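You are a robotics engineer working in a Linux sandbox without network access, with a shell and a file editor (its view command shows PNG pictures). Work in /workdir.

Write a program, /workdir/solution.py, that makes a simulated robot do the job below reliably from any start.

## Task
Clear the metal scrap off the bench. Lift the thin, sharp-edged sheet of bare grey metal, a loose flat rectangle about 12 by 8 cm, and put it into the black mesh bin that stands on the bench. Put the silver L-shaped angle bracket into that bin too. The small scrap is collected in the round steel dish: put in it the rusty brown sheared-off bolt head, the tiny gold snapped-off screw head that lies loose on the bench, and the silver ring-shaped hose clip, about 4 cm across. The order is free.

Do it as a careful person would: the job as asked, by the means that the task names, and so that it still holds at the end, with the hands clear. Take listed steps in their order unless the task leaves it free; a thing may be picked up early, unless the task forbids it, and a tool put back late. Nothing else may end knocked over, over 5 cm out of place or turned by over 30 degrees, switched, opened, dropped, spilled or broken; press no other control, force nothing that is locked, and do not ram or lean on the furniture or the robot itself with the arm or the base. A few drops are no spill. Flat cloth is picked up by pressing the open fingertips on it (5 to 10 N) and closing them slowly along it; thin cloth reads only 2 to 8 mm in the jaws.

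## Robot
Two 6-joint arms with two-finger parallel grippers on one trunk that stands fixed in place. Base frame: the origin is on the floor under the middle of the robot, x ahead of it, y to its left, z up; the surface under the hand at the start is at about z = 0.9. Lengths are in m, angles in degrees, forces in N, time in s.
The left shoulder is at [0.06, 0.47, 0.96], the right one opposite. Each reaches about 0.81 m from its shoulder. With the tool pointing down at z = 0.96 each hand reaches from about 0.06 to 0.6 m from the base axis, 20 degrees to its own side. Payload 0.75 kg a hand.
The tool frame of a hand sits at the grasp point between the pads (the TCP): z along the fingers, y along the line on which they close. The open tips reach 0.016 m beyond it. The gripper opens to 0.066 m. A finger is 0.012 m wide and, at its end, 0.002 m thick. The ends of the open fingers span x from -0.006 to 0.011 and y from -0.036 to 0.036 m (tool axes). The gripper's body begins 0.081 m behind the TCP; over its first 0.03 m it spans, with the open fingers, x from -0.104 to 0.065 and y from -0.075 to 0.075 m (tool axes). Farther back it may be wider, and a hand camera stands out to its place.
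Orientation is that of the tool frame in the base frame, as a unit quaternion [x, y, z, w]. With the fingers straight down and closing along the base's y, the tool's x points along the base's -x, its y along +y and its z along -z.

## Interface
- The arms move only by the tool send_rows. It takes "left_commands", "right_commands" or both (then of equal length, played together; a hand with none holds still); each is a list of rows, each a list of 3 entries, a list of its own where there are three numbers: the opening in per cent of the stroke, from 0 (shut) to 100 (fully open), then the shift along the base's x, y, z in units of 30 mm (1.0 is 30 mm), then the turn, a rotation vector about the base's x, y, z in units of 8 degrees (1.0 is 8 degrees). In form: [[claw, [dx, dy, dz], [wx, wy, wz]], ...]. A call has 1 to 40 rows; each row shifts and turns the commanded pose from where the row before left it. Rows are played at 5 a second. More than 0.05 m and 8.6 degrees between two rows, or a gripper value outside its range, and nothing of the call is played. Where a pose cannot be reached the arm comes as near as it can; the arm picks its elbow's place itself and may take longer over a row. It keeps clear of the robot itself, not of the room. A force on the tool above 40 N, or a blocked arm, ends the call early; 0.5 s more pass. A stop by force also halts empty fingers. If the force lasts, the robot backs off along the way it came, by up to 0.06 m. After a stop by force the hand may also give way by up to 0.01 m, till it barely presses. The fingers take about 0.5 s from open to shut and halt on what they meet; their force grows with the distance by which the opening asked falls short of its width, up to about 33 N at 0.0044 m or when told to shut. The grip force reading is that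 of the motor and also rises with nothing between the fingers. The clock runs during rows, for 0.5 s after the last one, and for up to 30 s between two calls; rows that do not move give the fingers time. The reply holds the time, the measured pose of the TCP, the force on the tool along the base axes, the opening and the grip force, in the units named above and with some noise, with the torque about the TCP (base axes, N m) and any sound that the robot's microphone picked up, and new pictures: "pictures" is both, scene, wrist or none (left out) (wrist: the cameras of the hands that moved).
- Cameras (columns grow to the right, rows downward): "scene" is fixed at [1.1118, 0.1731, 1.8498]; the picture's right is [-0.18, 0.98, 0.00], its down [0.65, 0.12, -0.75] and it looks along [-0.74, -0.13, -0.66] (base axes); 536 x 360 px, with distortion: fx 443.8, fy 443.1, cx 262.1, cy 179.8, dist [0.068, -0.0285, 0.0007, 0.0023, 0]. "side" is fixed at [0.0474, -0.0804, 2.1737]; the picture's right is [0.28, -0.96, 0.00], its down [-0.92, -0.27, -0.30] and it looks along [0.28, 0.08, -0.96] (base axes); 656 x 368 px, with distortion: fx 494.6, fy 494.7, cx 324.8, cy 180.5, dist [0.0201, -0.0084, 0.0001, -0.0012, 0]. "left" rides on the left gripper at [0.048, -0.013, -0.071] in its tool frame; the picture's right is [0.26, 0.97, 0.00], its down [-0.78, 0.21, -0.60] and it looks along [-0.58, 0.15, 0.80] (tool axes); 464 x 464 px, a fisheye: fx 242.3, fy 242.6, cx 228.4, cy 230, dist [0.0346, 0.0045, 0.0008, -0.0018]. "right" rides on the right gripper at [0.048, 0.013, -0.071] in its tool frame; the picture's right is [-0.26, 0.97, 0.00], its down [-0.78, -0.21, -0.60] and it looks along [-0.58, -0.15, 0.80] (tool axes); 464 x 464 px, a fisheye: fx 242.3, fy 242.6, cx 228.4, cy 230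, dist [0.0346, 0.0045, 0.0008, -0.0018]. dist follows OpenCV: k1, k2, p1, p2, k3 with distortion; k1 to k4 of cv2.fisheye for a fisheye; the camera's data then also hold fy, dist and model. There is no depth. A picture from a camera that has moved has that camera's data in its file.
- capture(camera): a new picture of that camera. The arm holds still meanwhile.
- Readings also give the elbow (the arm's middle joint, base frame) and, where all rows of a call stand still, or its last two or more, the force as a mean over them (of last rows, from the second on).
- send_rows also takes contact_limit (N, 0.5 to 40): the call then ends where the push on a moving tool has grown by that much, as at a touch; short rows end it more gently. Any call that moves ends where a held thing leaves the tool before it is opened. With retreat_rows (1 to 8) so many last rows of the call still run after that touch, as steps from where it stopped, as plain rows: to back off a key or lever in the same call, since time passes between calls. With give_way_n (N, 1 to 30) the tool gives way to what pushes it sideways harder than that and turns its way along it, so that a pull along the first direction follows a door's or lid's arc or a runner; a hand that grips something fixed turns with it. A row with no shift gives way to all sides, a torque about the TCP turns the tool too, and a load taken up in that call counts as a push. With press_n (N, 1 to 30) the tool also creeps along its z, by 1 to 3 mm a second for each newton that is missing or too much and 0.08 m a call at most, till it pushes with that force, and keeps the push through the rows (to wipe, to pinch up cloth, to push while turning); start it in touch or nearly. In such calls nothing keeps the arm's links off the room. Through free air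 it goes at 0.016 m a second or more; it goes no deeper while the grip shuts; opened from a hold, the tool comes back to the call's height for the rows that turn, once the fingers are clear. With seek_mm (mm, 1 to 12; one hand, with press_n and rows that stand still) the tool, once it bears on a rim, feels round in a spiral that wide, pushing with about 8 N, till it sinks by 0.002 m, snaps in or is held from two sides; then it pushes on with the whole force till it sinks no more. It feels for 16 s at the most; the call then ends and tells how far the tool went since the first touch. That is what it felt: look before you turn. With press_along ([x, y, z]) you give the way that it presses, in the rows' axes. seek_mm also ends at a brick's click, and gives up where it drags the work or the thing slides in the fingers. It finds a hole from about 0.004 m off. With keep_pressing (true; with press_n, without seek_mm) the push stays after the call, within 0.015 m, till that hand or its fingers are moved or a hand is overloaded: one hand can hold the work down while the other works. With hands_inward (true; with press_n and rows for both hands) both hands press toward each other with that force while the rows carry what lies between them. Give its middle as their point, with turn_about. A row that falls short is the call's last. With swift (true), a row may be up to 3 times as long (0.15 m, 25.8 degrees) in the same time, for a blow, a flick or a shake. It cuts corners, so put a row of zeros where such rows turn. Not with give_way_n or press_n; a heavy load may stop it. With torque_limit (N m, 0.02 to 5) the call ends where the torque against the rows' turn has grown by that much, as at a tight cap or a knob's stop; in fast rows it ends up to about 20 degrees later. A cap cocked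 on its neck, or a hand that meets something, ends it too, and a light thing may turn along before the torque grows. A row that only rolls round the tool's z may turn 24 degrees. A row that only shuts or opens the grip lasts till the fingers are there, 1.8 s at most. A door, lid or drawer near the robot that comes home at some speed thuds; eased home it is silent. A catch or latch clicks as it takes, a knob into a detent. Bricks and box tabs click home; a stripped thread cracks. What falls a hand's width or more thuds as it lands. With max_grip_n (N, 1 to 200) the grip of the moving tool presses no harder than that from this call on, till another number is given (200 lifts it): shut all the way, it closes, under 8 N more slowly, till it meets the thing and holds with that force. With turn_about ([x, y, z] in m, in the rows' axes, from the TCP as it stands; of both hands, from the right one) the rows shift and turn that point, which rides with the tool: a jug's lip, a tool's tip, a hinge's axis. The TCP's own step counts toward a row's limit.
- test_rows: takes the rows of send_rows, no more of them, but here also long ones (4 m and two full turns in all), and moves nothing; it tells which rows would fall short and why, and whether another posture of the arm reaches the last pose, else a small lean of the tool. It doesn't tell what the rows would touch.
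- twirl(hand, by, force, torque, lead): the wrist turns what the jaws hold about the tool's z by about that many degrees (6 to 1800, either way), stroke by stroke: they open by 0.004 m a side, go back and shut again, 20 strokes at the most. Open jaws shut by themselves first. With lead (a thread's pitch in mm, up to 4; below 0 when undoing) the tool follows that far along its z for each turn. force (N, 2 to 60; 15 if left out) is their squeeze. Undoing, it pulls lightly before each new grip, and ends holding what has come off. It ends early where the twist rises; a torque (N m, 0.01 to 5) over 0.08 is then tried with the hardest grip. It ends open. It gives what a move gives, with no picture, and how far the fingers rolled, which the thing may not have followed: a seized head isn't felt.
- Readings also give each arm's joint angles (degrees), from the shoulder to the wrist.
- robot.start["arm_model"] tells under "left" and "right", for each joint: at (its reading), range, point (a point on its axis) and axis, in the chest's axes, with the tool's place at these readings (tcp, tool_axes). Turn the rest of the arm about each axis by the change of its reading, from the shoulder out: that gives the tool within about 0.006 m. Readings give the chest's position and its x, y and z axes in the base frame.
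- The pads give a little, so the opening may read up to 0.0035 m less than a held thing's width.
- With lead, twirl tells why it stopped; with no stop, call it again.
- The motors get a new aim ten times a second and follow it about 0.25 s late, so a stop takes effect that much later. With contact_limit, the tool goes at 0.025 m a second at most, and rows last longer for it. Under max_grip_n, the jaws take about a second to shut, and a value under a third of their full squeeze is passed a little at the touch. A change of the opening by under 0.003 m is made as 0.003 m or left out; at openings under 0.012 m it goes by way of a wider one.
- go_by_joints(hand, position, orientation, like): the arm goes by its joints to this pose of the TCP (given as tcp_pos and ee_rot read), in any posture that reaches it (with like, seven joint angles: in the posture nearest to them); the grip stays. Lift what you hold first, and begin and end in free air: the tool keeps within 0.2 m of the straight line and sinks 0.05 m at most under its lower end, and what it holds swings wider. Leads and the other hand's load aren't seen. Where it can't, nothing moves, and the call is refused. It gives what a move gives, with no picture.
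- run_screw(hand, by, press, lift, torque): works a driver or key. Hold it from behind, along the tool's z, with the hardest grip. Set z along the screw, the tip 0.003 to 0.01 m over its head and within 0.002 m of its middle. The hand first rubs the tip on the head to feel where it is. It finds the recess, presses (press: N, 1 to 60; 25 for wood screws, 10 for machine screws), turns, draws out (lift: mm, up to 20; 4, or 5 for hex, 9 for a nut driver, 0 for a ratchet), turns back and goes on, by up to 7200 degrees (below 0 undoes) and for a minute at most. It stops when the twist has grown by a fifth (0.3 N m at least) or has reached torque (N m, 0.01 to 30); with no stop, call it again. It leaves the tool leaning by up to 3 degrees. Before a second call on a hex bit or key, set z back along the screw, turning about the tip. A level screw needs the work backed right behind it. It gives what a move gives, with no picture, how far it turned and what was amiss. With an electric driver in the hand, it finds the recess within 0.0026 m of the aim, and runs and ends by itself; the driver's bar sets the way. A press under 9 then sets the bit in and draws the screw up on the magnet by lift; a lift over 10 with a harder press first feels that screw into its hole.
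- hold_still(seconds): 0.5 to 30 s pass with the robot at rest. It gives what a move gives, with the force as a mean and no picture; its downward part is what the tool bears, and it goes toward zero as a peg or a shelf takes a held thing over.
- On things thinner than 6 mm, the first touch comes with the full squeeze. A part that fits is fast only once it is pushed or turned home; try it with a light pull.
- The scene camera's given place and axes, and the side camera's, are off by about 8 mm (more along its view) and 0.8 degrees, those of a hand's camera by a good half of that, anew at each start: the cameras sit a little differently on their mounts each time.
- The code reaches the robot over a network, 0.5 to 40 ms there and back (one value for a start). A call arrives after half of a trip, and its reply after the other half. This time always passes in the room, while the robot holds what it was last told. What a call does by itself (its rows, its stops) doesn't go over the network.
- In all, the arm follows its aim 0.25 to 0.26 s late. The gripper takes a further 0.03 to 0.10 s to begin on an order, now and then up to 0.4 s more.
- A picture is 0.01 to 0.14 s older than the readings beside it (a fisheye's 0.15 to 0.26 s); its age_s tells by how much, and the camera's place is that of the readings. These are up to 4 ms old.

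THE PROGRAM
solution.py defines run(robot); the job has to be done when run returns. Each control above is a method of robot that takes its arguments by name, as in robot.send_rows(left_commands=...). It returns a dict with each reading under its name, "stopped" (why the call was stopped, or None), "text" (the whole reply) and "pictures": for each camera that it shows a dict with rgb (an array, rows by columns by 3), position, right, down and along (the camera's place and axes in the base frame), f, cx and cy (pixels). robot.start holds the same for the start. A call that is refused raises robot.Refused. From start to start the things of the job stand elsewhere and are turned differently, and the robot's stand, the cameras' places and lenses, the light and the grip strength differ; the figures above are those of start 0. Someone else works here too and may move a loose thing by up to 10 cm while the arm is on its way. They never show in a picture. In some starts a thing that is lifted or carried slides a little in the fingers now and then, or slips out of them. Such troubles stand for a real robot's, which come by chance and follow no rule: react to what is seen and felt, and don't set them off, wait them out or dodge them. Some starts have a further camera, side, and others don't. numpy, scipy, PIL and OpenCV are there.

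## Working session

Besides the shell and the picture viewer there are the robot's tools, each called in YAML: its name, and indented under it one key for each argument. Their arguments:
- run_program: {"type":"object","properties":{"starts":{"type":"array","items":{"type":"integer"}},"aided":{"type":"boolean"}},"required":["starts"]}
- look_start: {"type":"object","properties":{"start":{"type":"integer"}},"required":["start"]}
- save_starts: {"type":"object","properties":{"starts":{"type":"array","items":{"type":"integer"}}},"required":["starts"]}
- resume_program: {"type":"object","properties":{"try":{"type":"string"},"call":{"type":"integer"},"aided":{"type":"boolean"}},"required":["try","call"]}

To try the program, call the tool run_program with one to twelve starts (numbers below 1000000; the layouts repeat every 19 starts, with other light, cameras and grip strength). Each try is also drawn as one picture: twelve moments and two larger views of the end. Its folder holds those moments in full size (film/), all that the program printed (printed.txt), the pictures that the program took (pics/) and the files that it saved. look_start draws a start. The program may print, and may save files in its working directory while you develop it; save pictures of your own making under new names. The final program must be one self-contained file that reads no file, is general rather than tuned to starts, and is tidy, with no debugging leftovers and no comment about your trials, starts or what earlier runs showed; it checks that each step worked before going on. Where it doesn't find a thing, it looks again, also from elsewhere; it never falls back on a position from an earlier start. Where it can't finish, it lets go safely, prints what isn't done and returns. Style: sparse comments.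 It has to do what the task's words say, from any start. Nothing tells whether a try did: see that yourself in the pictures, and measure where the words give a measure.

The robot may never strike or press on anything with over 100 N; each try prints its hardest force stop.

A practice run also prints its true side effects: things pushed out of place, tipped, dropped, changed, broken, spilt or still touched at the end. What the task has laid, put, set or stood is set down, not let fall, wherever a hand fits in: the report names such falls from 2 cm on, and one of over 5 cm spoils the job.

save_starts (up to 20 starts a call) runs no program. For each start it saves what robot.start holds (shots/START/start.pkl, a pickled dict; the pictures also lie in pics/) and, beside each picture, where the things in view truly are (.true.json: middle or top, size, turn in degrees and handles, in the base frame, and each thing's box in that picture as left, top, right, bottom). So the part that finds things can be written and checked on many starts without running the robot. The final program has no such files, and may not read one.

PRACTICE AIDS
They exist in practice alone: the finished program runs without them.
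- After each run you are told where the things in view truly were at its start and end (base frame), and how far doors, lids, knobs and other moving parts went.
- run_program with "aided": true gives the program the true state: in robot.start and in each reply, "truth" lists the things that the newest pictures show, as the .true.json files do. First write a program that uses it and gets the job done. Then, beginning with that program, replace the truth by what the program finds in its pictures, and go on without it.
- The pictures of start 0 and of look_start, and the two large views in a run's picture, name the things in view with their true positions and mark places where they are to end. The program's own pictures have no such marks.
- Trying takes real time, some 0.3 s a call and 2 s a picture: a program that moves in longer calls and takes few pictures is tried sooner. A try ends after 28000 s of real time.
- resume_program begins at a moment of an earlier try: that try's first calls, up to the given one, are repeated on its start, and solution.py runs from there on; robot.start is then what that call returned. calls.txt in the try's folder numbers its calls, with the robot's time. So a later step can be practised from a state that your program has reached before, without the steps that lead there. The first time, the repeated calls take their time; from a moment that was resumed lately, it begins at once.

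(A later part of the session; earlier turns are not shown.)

run_program:
  starts: [3]
  aided: true

```text
start 3: the program ran to its end; ended at 8 s after 7 calls; force stops 1, the hardest at 53 N; side effects: none; picture: runs/015_start3/film.png
truly, at the start (base frame, m): box cover plate middle [0.38, -0.12, 0.901], turned -90.0 degrees; waste paper basket middle [0.508, 0.127, 1.045], turned -174.0 degrees; angle bracket middle [0.461, -0.289, 0.925], turned 157.0 degrees; sheared bolt head middle [0.363, 0.452, 0.905], turned -68.0 degrees; steel parts dish middle [0.502, 0.377, 0.921], turned -70.0 degrees; snapped screw head middle [0.29, 0.095, 0.904], turned -149.0 degrees; hose clip middle [0.272, 0.211, 0.906], turned -147.0 degrees; ten millimetre washer middle [0.57, -0.615, 0.901], turned -65.0 degrees; ten millimetre nut middle [0.6, -0.565, 0.904], turned -90.0 degrees
truly, at the end (base frame, m): box cover plate middle [0.38, -0.12, 0.901], turned -90.0 degrees; waste paper basket middle [0.508, 0.127, 1.045], turned -174.0 degrees; angle bracket middle [0.461, -0.289, 0.925], turned 157.0 degrees; sheared bolt head middle [0.363, 0.452, 0.905], turned -68.0 degrees; steel parts dish middle [0.502, 0.377, 0.921], turned -70.0 degrees; snapped screw head middle [0.29, 0.095, 0.904], turned -149.0 degrees; hose clip middle [0.272, 0.211, 0.906], turned -147.0 degrees; ten millimetre washer middle [0.57, -0.615, 0.901], turned -65.0 degrees; ten millimetre nut middle [0.6, -0.565, 0.904], turned -90.0 degrees
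[0.2982, -0.4685, 1.2403] None [] ['right hand out of reach, approached as far as the arm can: row 3 (row 3: joint 5 at its end (1 is at the shoulder); short by 0.008 m and 0.0 degrees)', "right joints allow a turn about the tool's z of: [170.0, -170.0]"]
[0.2985, -0.4683, 1.241] None [] ["right joints allow a turn about the tool's z of: [170.0, -170.0]"]
[0.3048, -0.4697, 1.1797] None [] ["right joints allow a turn about the tool's z of: [170.0, -170.0]"]
[0.303, -0.47, 1.1201] None [] ["right joints allow a turn about the tool's z of: [170.0, -170.0]"]
[0.3005, -0.4693, 0.9173] stopped in row 9 (right hand): the force on the tool passed its limit at 53 N (the readings are from after the stop); the commanded pose is now the measured one ['stops so far', 'stopped in row 9 (right hand)'] ["right joints allow a turn about the tool's z of: [170.0, -170.0]", 'stops so far: 1, the hardest at 53 N', 'stopped in row 9 (right hand): the force on the tool passed its limit at 53 N (the readings are from after the stop); the commanded pose is now the measured one']
[0.3004, -0.4693, 0.9174] None ['stops so far'] ["right joints allow a turn about the tool's z of: [170.0, -170.0]", 'stops so far: 1, the hardest at 53 N']
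[0.3009, -0.4694, 0.9697] None ['stops so far'] ["right joints allow a turn about the tool's z of: [170.0, -170.0]", 'stops so far: 1, the hardest at 53 N']
```

```bash
cd /workdir && ls . src dev && cat mk.sh && wc -l src/* && cat src/a_geom.py src/b_see.py
```

```text
.:
dev
mk.sh
pics
runs
shots
solution.py
src
start0
tab.py

dev:
arm.py
base.py
data.py
e1.py
e2.py
e3.py
e4.py
e5.py
e6.py
e7.py
lib.py
log.py
mont.py
t1.py
t10.py
t11.py
t12.py
t13.py
t2.py
t3.py
t4.py
t5.py
t6.py
t7.py
t8.py
t9.py
v1.py
v2.py
v3.py
v4.py

src:
a_geom.py
b_see.py
b_things.py
c_arm.py
d_scout.py
e_job.py
#!/bin/sh
cd /workdir && cat src/a_geom.py src/b_see.py src/b_things.py src/c_arm.py src/d_scout.py src/e_job.py dev/log.py > solution.py && python -c "import ast;ast.parse(open('solution.py').read())" && wc -l solution.py
   74 src/a_geom.py
  166 src/b_see.py
  311 src/b_things.py
  261 src/c_arm.py
  191 src/d_scout.py
  470 src/e_job.py
 1473 total
"""Clears the metal scrap off the bench: sheet and bracket into the bin, small parts into the dish."""
import itertools
import math

import cv2
import numpy as np
from scipy import ndimage, optimize
from scipy.spatial.transform import Rotation

BENCH = 0.9
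TIP = 0.016
STAND_TOP, STAND_FRONT = 0.833, 0.185
BIN_FOOT, BIN_RIM, BIN_HEIGHT, BIN_BAND = 0.109, 0.127, 0.287, 0.028
DISH_RIM, DISH_HEIGHT, DISH_FLOOR = 0.072, 0.042, 0.014
SHEET = np.array([0.12, 0.08])
LEG, LEG_WIDTH = 0.05, 0.035
CLIP_RADIUS, CLIP_HEIGHT = 0.0205, 0.012
STROKE = 0.066
UP = np.array([0.0, 0.0, 1.0])


class Setback(Exception):
    """A step did not work out; the thing has to be looked for and tried again."""


def norm(v):
    return np.linalg.norm(v, axis=-1)


def wrap(deg, period=360.0):
    return (deg + period / 2) % period - period / 2


def toward(deg):
    a = np.radians(deg)
    return np.stack([np.cos(a), np.sin(a)], -1)


def bearing(v):
    return np.degrees(np.arctan2(v[..., 1], v[..., 0]))


def at(xy, z):
    xy = np.asarray(xy, float)[..., :2]
    return np.concatenate([xy, np.broadcast_to(z, xy.shape[:-1])[..., None]], -1)


def turn(axis, deg):
    """Rotation matrices about the x (0), y (1) or z (2) axis."""
    a = np.radians(deg)
    i, j = (axis + 1) % 3, (axis + 2) % 3
    m = np.zeros(np.shape(a) + (3, 3))
    m[..., axis, axis] = 1
    m[..., i, i] = m[..., j, j] = np.cos(a)
    m[..., j, i], m[..., i, j] = np.sin(a), -np.sin(a)
    return m


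def turn_between(old, new):
    return np.degrees(Rotation.from_matrix(new @ old.T).as_rotvec())


def tool_frame(heading, lean=0.0, roll=0.0):
    """Fingers down, then leaning to point along the heading, then rolled about their own axis."""
    return turn(2, heading) @ turn(1, 180.0 - lean) @ turn(2, roll)


def grid(*axes):
    return np.stack(np.meshgrid(*axes, indexing="ij"), -1).reshape(-1, len(axes))


def circle(count):
    return toward(np.arange(count) * 360.0 / count)


# ---------------------------------------------------------------- pictures

WOOD_TINT = np.array([0.19, 0.28])
OUT_OF_VIEW = -1000.0
FINGER = np.array([[x * s, y, z] for s in (-1, 1) for x, y, z in (
    (0.008, 0, 0.017), (0.008, 0.004, 0.017), (0.026, 0, -0.04), (0.022, 0.026, -0.03),
    (0.02, 0, -0.075), (0.02, 0.04, -0.075))])
FINGER_CORNER = np.array([[0.0075, -STROKE / 2, TIP], [0.0075, STROKE / 2, TIP]])


class Camera:
    def __init__(self, picture):
        self.pos = np.array(picture["position"], float)
        u, _, vt = np.linalg.svd(np.array([picture["right"], picture["down"], picture["along"]], float).T)
        self.axes = u @ vt
        self.focus = np.array([picture["f"], picture.get("fy", picture["f"])], float)
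        self.middle = np.array([picture["cx"], picture["cy"]], float)
        self.dist = np.r_[picture.get("dist", []), np.zeros(5)][:5]
        self.fisheye = picture.get("model") == "fisheye"

    def project(self, pts):
        x, y, z = np.moveaxis((pts - self.pos) @ self.axes, -1, 0)
        k = self.dist
        if self.fisheye:
            r = np.hypot(x, y) + 1e-9
            t = np.arctan2(r, z)
            t2 = t * t
            s = t * (1 + t2 * (k[0] + t2 * (k[1] + t2 * (k[2] + t2 * k[3])))) / r
            plane, seen = np.stack([x * s, y * s], -1), t < 1.5
        else:
            x, y = x / np.maximum(z, 1e-3), y / np.maximum(z, 1e-3)
            r2 = np.minimum(x * x + y * y, 2.0)
            s = 1 + r2 * (k[0] + r2 * (k[1] + r2 * k[4]))
            plane = np.stack([x * s + 2 * k[2] * x * y + k[3] * (r2 + 2 * x * x),
                              y * s + 2 * k[3] * x * y + k[2] * (r2 + 2 * y * y)], -1)
            seen = r2 < 1.5
        return np.where(seen[..., None], plane * self.focus + self.middle, OUT_OF_VIEW)


class View(Camera):
    """A picture as maps of how it differs from the bench's wood: light, grey, gold, metal and black."""

    def __init__(self, picture, room, hand=None, mount=np.zeros(3), balls=()):
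        super().__init__(picture)
        self.room, self.hand = room, hand
        rgb = np.asarray(picture["rgb"], np.float32)[..., :3]
        hidden = np.zeros(rgb.shape[:2], np.uint8)
        if hand is not None:
            self.pos = self.pos + hand[1] @ mount
            self.hide_fingers(hidden, *hand)
        for centre, radius in balls:
            u, v = self.project(centre)
            cv2.circle(hidden, (int(u), int(v)), int(self.focus[0] * radius / norm(centre - self.pos)) + 2, 1, -1)
        self.clear = (hidden == 0).astype(np.float32)
        soft = np.log(cv2.GaussianBlur(rgb, (0, 0), 0.8) + 4.0)
        self.light = np.log(cv2.GaussianBlur(rgb, (0, 0), 0.5).mean(-1) + 4.0)
        red, yellow = soft[..., 0] - soft[..., 1], soft[..., 1] - soft[..., 2]
        top = at(grid(np.arange(room.edge + 0.04, 0.7, 0.01), np.arange(-0.7, 0.7, 0.01)), BENCH)
        samples = np.stack([self.sample(m, top) for m in (red, yellow, self.light)], -1)
        wood = samples[(np.abs(samples[:, :2] - WOOD_TINT) < 0.13).all(-1)]
        wood = np.median(wood, 0) if len(wood) > 40 else np.r_[WOOD_TINT, 4.9]
        self.light = self.light - np.float32(wood[2])
        red, yellow = red - np.float32(wood[0]), yellow - np.float32(wood[1])
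        a, b = (WOOD_TINT / (WOOD_TINT @ WOOD_TINT)).tolist()
        self.tint = -(red * a + yellow * b)
        self.grey = ramp(self.tint, 0.25, 0.75)
        self.gold = yellow - red
        self.metal = self.grey * ramp(self.light, -0.55, -0.2)
        self.black = 0.6 * np.clip(self.tint, 0, 1) - self.light

    def hide_fingers(self, hidden, pos, rot, width):
        rows, cols = np.indices(hidden.shape)
        hidden[np.hypot(cols - self.middle[0], rows - self.middle[1]) > 1.08 * self.focus[0]] = 1
        hidden[rows > self.middle[1] + 0.62 * self.focus[1]] = 1
        t = np.linspace(0, 1, 6)[:, None, None, None]
        hull = (FINGER[:, None] * t + FINGER[None] * (1 - t)).reshape(-1, 3) + [0, width / 2, 0]
        for side in (-1, 1):
            uv = self.project(pos + (hull * [1, side, 1]) @ rot.T)
            outline = cv2.convexHull(uv[uv[:, 0] > OUT_OF_VIEW].astype(np.int32))
            cv2.fillConvexPoly(hidden, outline, 1)
            cv2.polylines(hidden, [outline], True, 1, 5)

    def sample(self, layer, pts):
        """The layer's values where the points show; NaN where they are hidden or out of the picture."""
        return self.lookup(layer, self.project(pts))

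    def lookup(self, layer, uv):
        count = uv[..., 0].size
        flat = np.resize(uv.reshape(-1, 2), (-(-count // 1024) * 1024, 2)).reshape(-1, 1024, 2).astype(np.float32)
        values, clear = (cv2.remap(m, flat, None, cv2.INTER_LINEAR) for m in (layer, self.clear))
        return np.where(clear > 0.99, values, np.nan).ravel()[:count].reshape(uv.shape[:-1])

    def pixel_size(self, pts):
        """Rough length on the bench that one pixel covers there."""
        reach = norm(pts - self.pos)
        return reach / self.focus[0] * np.sqrt(reach / np.maximum(self.pos[2] - pts[..., 2], 0.01))


def ramp(values, low, high):
    return np.clip((values - low) / (high - low), 0, 1)


def behind_bin(room, eye, pts):
    """Whether the line of sight to the points passes through the bin."""
    if room.bin is None:
        return np.zeros(pts.shape[:-1], bool)
    ray = pts - eye
    first = np.clip((eye[2] - BENCH - BIN_HEIGHT) / np.maximum(-ray[..., 2], 1e-6), 0, 1)
    t = np.clip(ray[..., :2] @ (room.bin - eye[:2]) / (norm(ray[..., :2]) ** 2 + 1e-9), first, 1)
    nearest = eye + t[..., None] * ray
    return norm(nearest[..., :2] - room.bin) < BIN_FOOT + (BIN_RIM - BIN_FOOT) * (nearest[..., 2] - BENCH) / BIN_HEIGHT


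def mean_seen(values, least=0.5):
    """Mean over the last axis, discounted where less than the given share of it was seen."""
    seen = np.isfinite(values).sum(-1)
    return np.nansum(values, -1) / np.maximum(seen, least * values.shape[-1])


def climb(score, start, steps, rounds=4):
    """Pattern search; score takes rows of parameters."""
    best, steps = np.array(start, float), np.array(steps, float)
    moves = grid(*[(0, -1, 1) if s else (0,) for s in steps])
    for _ in range(rounds):
        for _ in range(8):
            values = score(best + moves * steps)
            pick = int(np.argmax(values))
            best = best + moves[pick] * steps
            if pick == 0:
                break
        steps /= 2
    return best, float(values[pick])


def peaks(places, values, apart, count):
    order, chosen = np.argsort(-values), []
    while len(order) and len(chosen) < count:
        chosen.append(order[0])
        order = order[norm(places[order, :2] - places[order[0], :2]) > apart]
    return chosen


def area(near, span, step):
    ticks = np.arange(-span, span + step / 2, step)
    return np.asarray(near)[:2] + grid(ticks, ticks)


def camera_mount(picture, pos, rot, brightest):
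    """How far the hand's camera sits from its given place, from where the open fingertips show."""
    cam = Camera(picture)
    corners = pos + FINGER_CORNER @ rot.T
    seen = []
    for corner in corners:
        here, middle, back = cam.project(np.array([corner, corners.mean(0), corner - 0.012 * rot[:, 0]]))
        outward = (middle - here) / norm(middle - here) + (here - back) / norm(here - back)
        patch = cv2.resize(cv2.getRectSubPix(brightest, (71, 71), tuple(here.tolist())), None, fx=3, fy=3)
        low, high = np.percentile(patch, [2, 75])
        if high < 2 * low + 10:
            return None
        labels, count = ndimage.label(patch < low + 0.4 * (high - low))
        finger = np.argwhere(labels == 1 + np.argmax(np.bincount(labels.ravel())[1:]))[:, ::-1]
        seen.append(here + (finger[np.argsort(finger @ outward)[-5:]].mean(0) - 106) / 3)
    fit = optimize.least_squares(lambda d: (cam.project(corners - rot @ d) - seen).ravel(), np.zeros(3), x_scale=0.001)
    return fit.x if np.abs(fit.fun).max() < 4 and norm(fit.x) < 0.025 else None
```

```bash
cd /workdir && cat src/b_things.py
```

```text
# ---------------------------------------------------------------- finding things

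def box_faces(low, high):
    """Corners of a box's faces, in the order -x, +x, -y, +y, -z, +z."""
    square = [(0, 0), (0, 1), (1, 1), (1, 0)]
    picks = [[np.roll([side, a, b], axis) for a, b in square] for axis in range(3) for side in (0, 1)]
    return np.where(picks, high, low)


BRACKET_FACES = np.array([box_faces([0, -LEG_WIDTH / 2, 0], [x, LEG_WIDTH / 2, z])
                          for x, z in ((LEG, 0.003), (0.003, LEG))])
BRACKET_LIES = {"flat": np.eye(3), "on edge": turn(0, 90), "tent": turn(1, 135)}


class Sighting:
    """A thing's place as one picture shows it; quality runs up to about 1, doubt is in metres."""

    def __init__(self, view, xy, quality, yaw=0.0, lie=None, z=BENCH):
        self.xy, self.quality, self.yaw, self.lie = np.array(xy[:2], float), quality, yaw, lie
        self.doubt = 0.02 if view.hand is None else 0.003 + 0.06 * norm(at(xy, z) - view.hand[0])


def find_edge(view, near_y, span, x_range=(0.17, 0.42)):
    """The bench's near edge as its x at near_y, its slope and a quality."""
    ys = np.linspace(-span, span, 60)
    wood = (1 - view.grey) * ramp(view.light, -0.6, -0.25)

    def score(p, gap):
        line = np.stack([p[:, :1] + p[:, 1:] * ys, np.broadcast_to(near_y + ys, (len(p), len(ys)))], -1)
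        inner, outer = (view.project(at(line + [s * gap, 0], BENCH)) for s in (1, -1))
        step = ramp(view.lookup(view.light, inner) - view.lookup(view.light, outer), 0, 0.35)
        step = np.maximum(step, view.lookup(view.grey - view.metal, outer))
        return mean_seen(view.lookup(wood, inner) * step, 0.4)

    gap = max(0.003, 1.5 * view.pixel_size(np.array([view.room.edge, near_y, BENCH])))
    tried = grid(np.arange(*x_range, gap * 0.7), np.arange(-0.2, 0.21, 0.7 * gap / span))
    best, quality = climb(lambda p: score(p, gap), tried[np.argmax(score(tried, gap))], [gap / 2, gap / span / 2], 2)
    best, _ = climb(lambda p: score(p, gap / 4), best, [gap / 3, gap / span / 3], 3)
    return best[0], best[1], quality


def find_bin(view, near, span):
    ring = circle(48)
    from_above = view.pos[2] > BENCH + BIN_HEIGHT + 0.05

    def foot(p, gap):
        centre = p[:, None, :2]
        far = ((centre + BIN_FOOT * ring - view.pos[:2]) * ring).sum(-1) > 0
        z = BENCH + BIN_BAND * far + p[:, 2:]
        inner, outer = (view.sample(view.black, at(centre + (BIN_FOOT + s * gap) * ring, z)) for s in (-1, 1))
        return mean_seen(ramp(inner - outer, 0.05, 0.55), 0.5)

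    def rim(p, gap):
        z = np.broadcast_to(BENCH + BIN_HEIGHT + p[:, 2:], (len(p), len(ring)))
        inner, on, outer = (view.sample(view.black, at(p[:, None, :2] + (BIN_RIM + s * gap) * ring, z))
                            for s in (-1, 0, 1))
        return mean_seen(ramp(on - np.maximum(inner, outer), 0, 0.5), 0.35)

    def score(p, gap):
        if not from_above:
            return foot(p, gap)
        return (foot(p, gap) + rim(p, 0.012)) / 2 if view.hand is None else rim(p, gap + 0.003)

    tried = at(area(near, span, 0.006), 0.0)
    tried = tried[tried[:, 0] > view.room.edge + BIN_FOOT - 0.02]
    tried = tried[mean_seen(view.sample(view.black, at(tried[:, None, :2] + 0.07 * circle(8), BENCH)) - 0.5, 0.1) >= 0]
    if not len(tried):
        return None
    fits = [climb(lambda p: score(p, 0.006), tried[i], [0.004, 0.004, 0.004], 3)
            for i in peaks(tried, score(tried, 0.01), 0.03, 4)]
    best, quality = max(fits, key=lambda f: f[1] - 2 * abs(f[0][2]))
    if quality < 0.55 or abs(best[2]) > 0.05:
        return None
    return Sighting(view, best, quality, z=BENCH + BIN_HEIGHT * from_above)


def find_dish(view, near, span):
    ring = circle(40)

    def score(p, gap):
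        z = np.broadcast_to(BENCH + DISH_HEIGHT + p[:, 2:], (len(p), len(ring)))
        core, inner, outer = (view.sample(view.grey, at(p[:, None, :2] + r * ring, z))
                              for r in (0.04, DISH_RIM - gap, DISH_RIM + gap + 0.002))
        return mean_seen(inner - outer, 0.5) * mean_seen(core, 0.2)

    tried = at(area(near, span, 0.007), 0.0)
    tried = tried[tried[:, 0] > view.room.edge + 0.04]
    if view.room.bin is not None:
        tried = tried[norm(tried[:, :2] - view.room.bin) > BIN_FOOT + 0.05]
    tried = tried[mean_seen(view.sample(view.metal, at(tried[:, None, :2] + 0.04 * circle(12), BENCH + 0.03)), 0.2) > 0.25]
    if not len(tried):
        return None
    gap = max(0.003, 1.5 * view.pixel_size(at(near, BENCH)))
    fits = [climb(lambda p: score(p, min(gap, 0.006)), tried[i], [0.004, 0.004, 0.004 * (view.hand is not None)], 3)
            for i in peaks(tried, score(tried, 0.009), 0.03, 3)]
    best, quality = max(fits, key=lambda f: f[1])
    return Sighting(view, best, quality) if quality > 0.6 and abs(best[2]) < 0.03 else None


def sheet_outline(p, inset):
    """Points round the sheet for rows of x, y, height above the bench and yaw."""
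    a, b = SHEET / 2 - inset
    long, short = np.linspace(-0.85, 0.85, 12), np.linspace(-0.8, 0.8, 8)
    flat = np.vstack([np.c_[a * long, np.full(12, s * b)] for s in (-1, 1)]
                     + [np.c_[np.full(8, s * a), b * short] for s in (-1, 1)])
    return p[:, None, :3] + at(flat, BENCH + 0.002) @ np.swapaxes(turn(2, p[:, 3]), -1, -2)


def find_sheet(view, near, span):
    def score(p, gap):
        inner, outer = (view.sample(view.metal, sheet_outline(p, s * gap)) for s in (1, -1))
        return mean_seen(inner - outer, 0.65)

    places = area(near, span, 0.008)
    places = places[mean_seen(view.sample(view.metal, at(places[:, None] + 0.028 * circle(8), BENCH))) > 0.8]
    places = places[places[:, 0] > view.room.edge - 0.03]
    if not len(places):
        return []
    tried = np.array([[x, y, 0, yaw] for x, y in places for yaw in range(0, 180, 10)], float)
    fits = []
    for i in peaks(tried, score(tried, 0.008), 0.03, 3):
        gap = max(0.0015, 1.2 * view.pixel_size(at(tried[i], BENCH)))
        steps = np.array([0.003, 0.003, 0.003 * (view.hand is not None), 3])
        rough, _ = climb(lambda p: score(p, 2 * gap) + score(p, gap), tried[i], steps, 2)
        fine, _ = climb(lambda p: score(p, gap) + score(p, gap / 2), rough, steps / 2, 3)
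        fits.append((fine, score(fine[None], 2 * gap)[0]))
    best, quality = max(fits, key=lambda f: f[1])
    if quality < 0.72 or abs(best[2]) > 0.04:
        return []
    eye = view.pos
    on_bench = eye[:2] + (best[:2] - eye[:2]) * (eye[2] - BENCH) / (eye[2] - BENCH - best[2])
    return [Sighting(view, on_bench, quality, wrap(best[3], 180))]


class TopView:
    """Part of a picture redrawn as if seen from straight above."""

    def __init__(self, view, near, span, z, step=0.001):
        places = area(near, span, step)
        side = int(round(math.sqrt(len(places))))
        self.view, self.step, self.places = view, step, places.reshape(side, side, 2)
        pts = at(self.places, z)
        self.uv = view.project(pts)
        self.uv[behind_bin(view.room, view.pos, pts) | (view.pixel_size(pts) > 0.0024)] = OUT_OF_VIEW

    def layer(self, values):
        return self.view.lookup(values, self.uv)

    def slope(self, values):
        """The layer's gradient as complex numbers."""
        along_x, along_y = np.gradient(self.layer(values))
        return along_x + 1j * along_y

    def ring_mean(self, field, inner, outer, order=0):
        """Mean over a ring round each cell; of order 1 and 2, how far the field lies along the radius."""
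        ticks = np.arange(-int(outer / self.step) - 1, int(outer / self.step) + 2) * self.step
        arm = ticks[:, None] + 1j * ticks
        ring = (np.abs(arm) >= inner) & (np.abs(arm) <= outer)
        kernel = ring * np.exp(1j * order * np.angle(arm)) / ring.sum()
        known = np.nan_to_num(field)
        real, imag, seen = (cv2.filter2D(m.astype(np.float32), -1, k.astype(np.float32), borderType=cv2.BORDER_CONSTANT)
                            for m, k in ((known.real, kernel.real), (known.imag, kernel.imag),
                                         (np.isfinite(field), np.abs(kernel))))
        return (real + imag) / np.maximum(seen, 0.75)

    def strongest(self, response, least, apart=0.015):
        strong = response > least
        places, values = self.places[strong], response[strong]
        for i in peaks(places, values, apart, 10):
            weights = np.maximum(values - 0.85 * values[i], 0) * (norm(places - places[i]) < 0.005)
            yield weights @ places / weights.sum(), float(values[i])


def around(view, layer, xy, z, radii, count=24):
    """The layer's values on circles round a place, one row for each radius."""
    return view.sample(layer, at(xy + np.array(radii)[:, None, None] * circle(count), z))


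def share(condition, values):
    return condition.sum() / max(np.isfinite(values).sum(), 1)


def middling(values):
    values = values[np.isfinite(values)]
    return float(np.median(values)) if len(values) else np.nan


def find_screw(view, near, span, floor=BENCH):
    z, found = floor + 0.003, []
    top = TopView(view, near, span, z)
    yellow = top.layer(np.where(view.tint < 0.6, view.gold, np.minimum(view.gold, 0)))
    spot = top.ring_mean(yellow, 0, 0.004) - top.ring_mean(np.maximum(yellow, 0), 0.01, 0.016)
    for xy, _ in top.strongest(spot, 0.05):
        close = norm(top.places - xy) < 0.009
        base = middling(around(view, view.gold, xy, z, (0.012, 0.016)))
        base = max(base, 0) if floor == BENCH else base
        peak = np.nanpercentile(yellow[close], 92) - base
        blob = close & (yellow > base + peak / 2)
        beyond = around(view, view.gold, xy, z, (0.012, 0.016, 0.022))
        size = blob.sum() * top.step ** 2
        shine = middling(around(view, view.light, xy, z, (0.002, 0.0035)))
        peak += 0.25 * np.clip(shine, -0.6, 0.4)
        if peak > 0.14 and 3e-5 < size < 1.9e-4 and share(beyond > base + peak / 2, beyond) < 0.06:
            found.append(Sighting(view, top.places[blob].mean(0), min(1.0, peak / 0.3)))
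            found[-1].info = [peak, size * 1e4, shine]
    return found


def find_bolt(view, near, span, floor=BENCH):
    z, found = floor + 0.004, []
    top = TopView(view, near, span, z)
    slope = top.slope(view.light)
    outline = top.ring_mean(slope / np.hypot(np.abs(slope), 0.03), 0.006, 0.0095, 1)
    for xy, roundness in top.strongest(outline, 0.62):
        light, tint, gold = (middling(around(view, m, xy, z, (0.001, 0.003, 0.0045)))
                             for m in (view.light, view.tint, view.gold))
        outer = around(view, view.light, xy, z, (0.0115, 0.014))
        metal = around(view, view.metal, xy, z, (0.007, 0.011))
        depth = middling(outer) - light
        rusty = 0.18 < depth and light > -1.5 and -0.25 < tint < 0.4 and gold < -0.02
        apart = share(outer > light + 0.5 * depth, outer)
        on_wood = share(metal > 0.6, metal) < 0.15 and middling(around(view, view.grey, xy, z, (0.012,))) < 0.5
        if rusty and apart > 0.8 and (floor > BENCH or on_wood):
            found.append(Sighting(view, xy, roundness * apart))
            found[-1].info = [roundness, depth, tint, gold, apart, share(metal > 0.6, metal), middling(outer), np.nanstd(np.r_[outer.ravel(), middling(outer)]) / depth]
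    return found


def find_clip(view, near, span, floor=BENCH):
    z, found = floor + 0.009, []
    top = TopView(view, near, span, z)
    slopes = top.slope(view.light), 0.4 * top.slope(view.tint)
    edges = sum(s * s for s in slopes) / (sum(np.abs(s) ** 2 for s in slopes) + 0.025 ** 2)
    outline = top.ring_mean(edges, CLIP_RADIUS - 0.002, CLIP_RADIUS + 0.002, 2)
    for xy, roundness in top.strongest(outline, 0.48):
        hole = around(view, view.grey, xy, z, (0.004, 0.009, 0.013))
        beside = np.nan_to_num(around(view, view.metal, xy, z, (0.023, 0.025, 0.027), 72)).mean(0)
        beyond = np.nan_to_num(around(view, view.metal, xy, z, (0.036,), 72)).mean(0)
        housing = ndimage.gaussian_filter1d(beside - beyond, 3, mode="wrap")
        if floor > BENCH or (share(hole < 0.5, hole) > 0.85 and housing.max() > 0.2):
            found.append(Sighting(view, xy, roundness, 5.0 * np.argmax(housing)))
            found[-1].info = [roundness, share(hole < 0.5, hole), housing.max(), beside.mean()]
    return found


def bracket_points(pts, lie, xy, yaw):
    """Places points of the bracket, given from its fold with the legs along x and z, as it lies on the bench."""
    rot = turn(2, yaw) @ BRACKET_LIES[lie]
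    outline = np.array([[x, y, z] for x, z in ((0, 0), (LEG, 0), (0, LEG)) for y in (-LEG_WIDTH / 2, LEG_WIDTH / 2)])
    lying = outline @ BRACKET_LIES[lie].T
    middle = np.r_[(lying.min(0) + lying.max(0))[:2] / 2, lying[:, 2].min()]
    return pts @ rot.T + at(xy, BENCH) - turn(2, yaw) @ middle


def draw_bracket(eye, lie, xy, yaw, step, half):
    """Top-view stencils of the bracket: faces that must look grey, faces that may mirror the wood, and edges."""
    faces = bracket_points(BRACKET_FACES, lie, xy, yaw)
    middles = faces.mean(2)
    normals = middles - middles.mean(1, keepdims=True)
    flat = eye[:2] + (faces[..., :2] - eye[:2]) * (eye[2] - BENCH) / (eye[2] - faces[..., 2:])
    outlines = np.round(((flat - xy) / step + half)[..., ::-1] * 16).astype(np.int32)
    facing = ((eye - middles) * normals).sum(-1) / norm(normals)
    kinds, edges = np.zeros((2, 2 * half + 1, 2 * half + 1), np.uint8)
    for leg in np.argsort([-facing[0, 5], -facing[1, 1]]):
        for face in np.flatnonzero(facing[leg] > 0):
            grey = normals[leg, face, 2] > 0.8 * norm(normals[leg, face]) or (lie, leg, face) == ("flat", 1, 1)
            cv2.fillConvexPoly(kinds, outlines[leg, face], 1 if grey else 2, shift=4)
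            cv2.fillConvexPoly(edges, outlines[leg, face], 0, shift=4)
            cv2.polylines(edges, [outlines[leg, face]], True, 1, shift=4)
    return [m.astype(np.float32) for m in (kinds == 1, kinds == 2, edges)]


def fit_bracket(view, near):
    step, half, slack = 0.002, 38, 15
    top = TopView(view, near, (half + slack) * step, BENCH, step)
    slope = np.hypot(np.abs(top.slope(view.light)), 0.5 * np.abs(top.slope(view.tint)))
    grey, edge = top.layer(view.grey), slope / np.hypot(slope, 0.06)
    maps = [np.nan_to_num(m).astype(np.float32) for m in (2 * grey - 1, 0.6 * grey - 0.05, 3 * (edge - 0.6), -grey)]

    def match(lie, xy, yaw):
        stencils = draw_bracket(view.pos, lie, xy, yaw, step, half)
        body = stencils[0] + stencils[1]
        stencils.append(cv2.dilate(body, np.ones((9, 9))) - cv2.dilate(body, np.ones((3, 3))))
        scores = sum(cv2.matchTemplate(m, s, cv2.TM_CCORR) for m, s in zip(maps, stencils))
        i, j = np.unravel_index(np.argmax(scores), scores.shape)
        return scores[i, j], lie, top.places[i + half, j + half], yaw, (i, j), stencils

    def best_of(poses, count):
        return sorted((match(*pose) for pose in poses), key=lambda fit: -fit[0])[:count]

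    fits = best_of([(lie, near, yaw) for lie in BRACKET_LIES for yaw in range(0, 360, 12)], 8)
    for spread, count in ((6, 3), (3, 1), (1.5, 1)):
        fits = best_of([(lie, xy, yaw + k * spread) for _, lie, xy, yaw, *_ in fits for k in (-1, 0, 1)], count)
    score, lie, xy, yaw, (i, j), stencils = fits[0]
    window = np.s_[i:i + 2 * half + 1, j:j + 2 * half + 1]
    on_faces, on_edges, wood_round = (mean_seen(m[window][stencils[k] > 0], 0.8) if stencils[k].any() else 0.0
                                      for m, k in ((grey, 0), (edge, 2), (1 - grey, 3)))
    bracket = Sighting(view, xy, math.sqrt(on_faces) * on_edges * wood_round ** 2, wrap(yaw), lie)
    bracket.info = [score, on_faces, on_edges, wood_round, list(BRACKET_LIES).index(lie)]
    return bracket


def find_bracket(view, near, span):
    top = TopView(view, near, span + 0.05, BENCH + 0.005, 0.002)
    metal = top.layer(view.metal)
    lump = top.ring_mean(metal, 0, 0.018) * top.ring_mean(1 - top.layer(view.grey), 0.025, 0.06) ** 2
    lump[np.abs(top.places - near[:2]).max(-1) > span] = 0
    lump[top.places[..., 0] < view.room.edge] = 0
    fits = [fit_bracket(view, xy) for xy, _ in itertools.islice(top.strongest(lump, 0.08, 0.05), 3)]
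    return [fit for fit in fits if fit.quality > 0.42]
```

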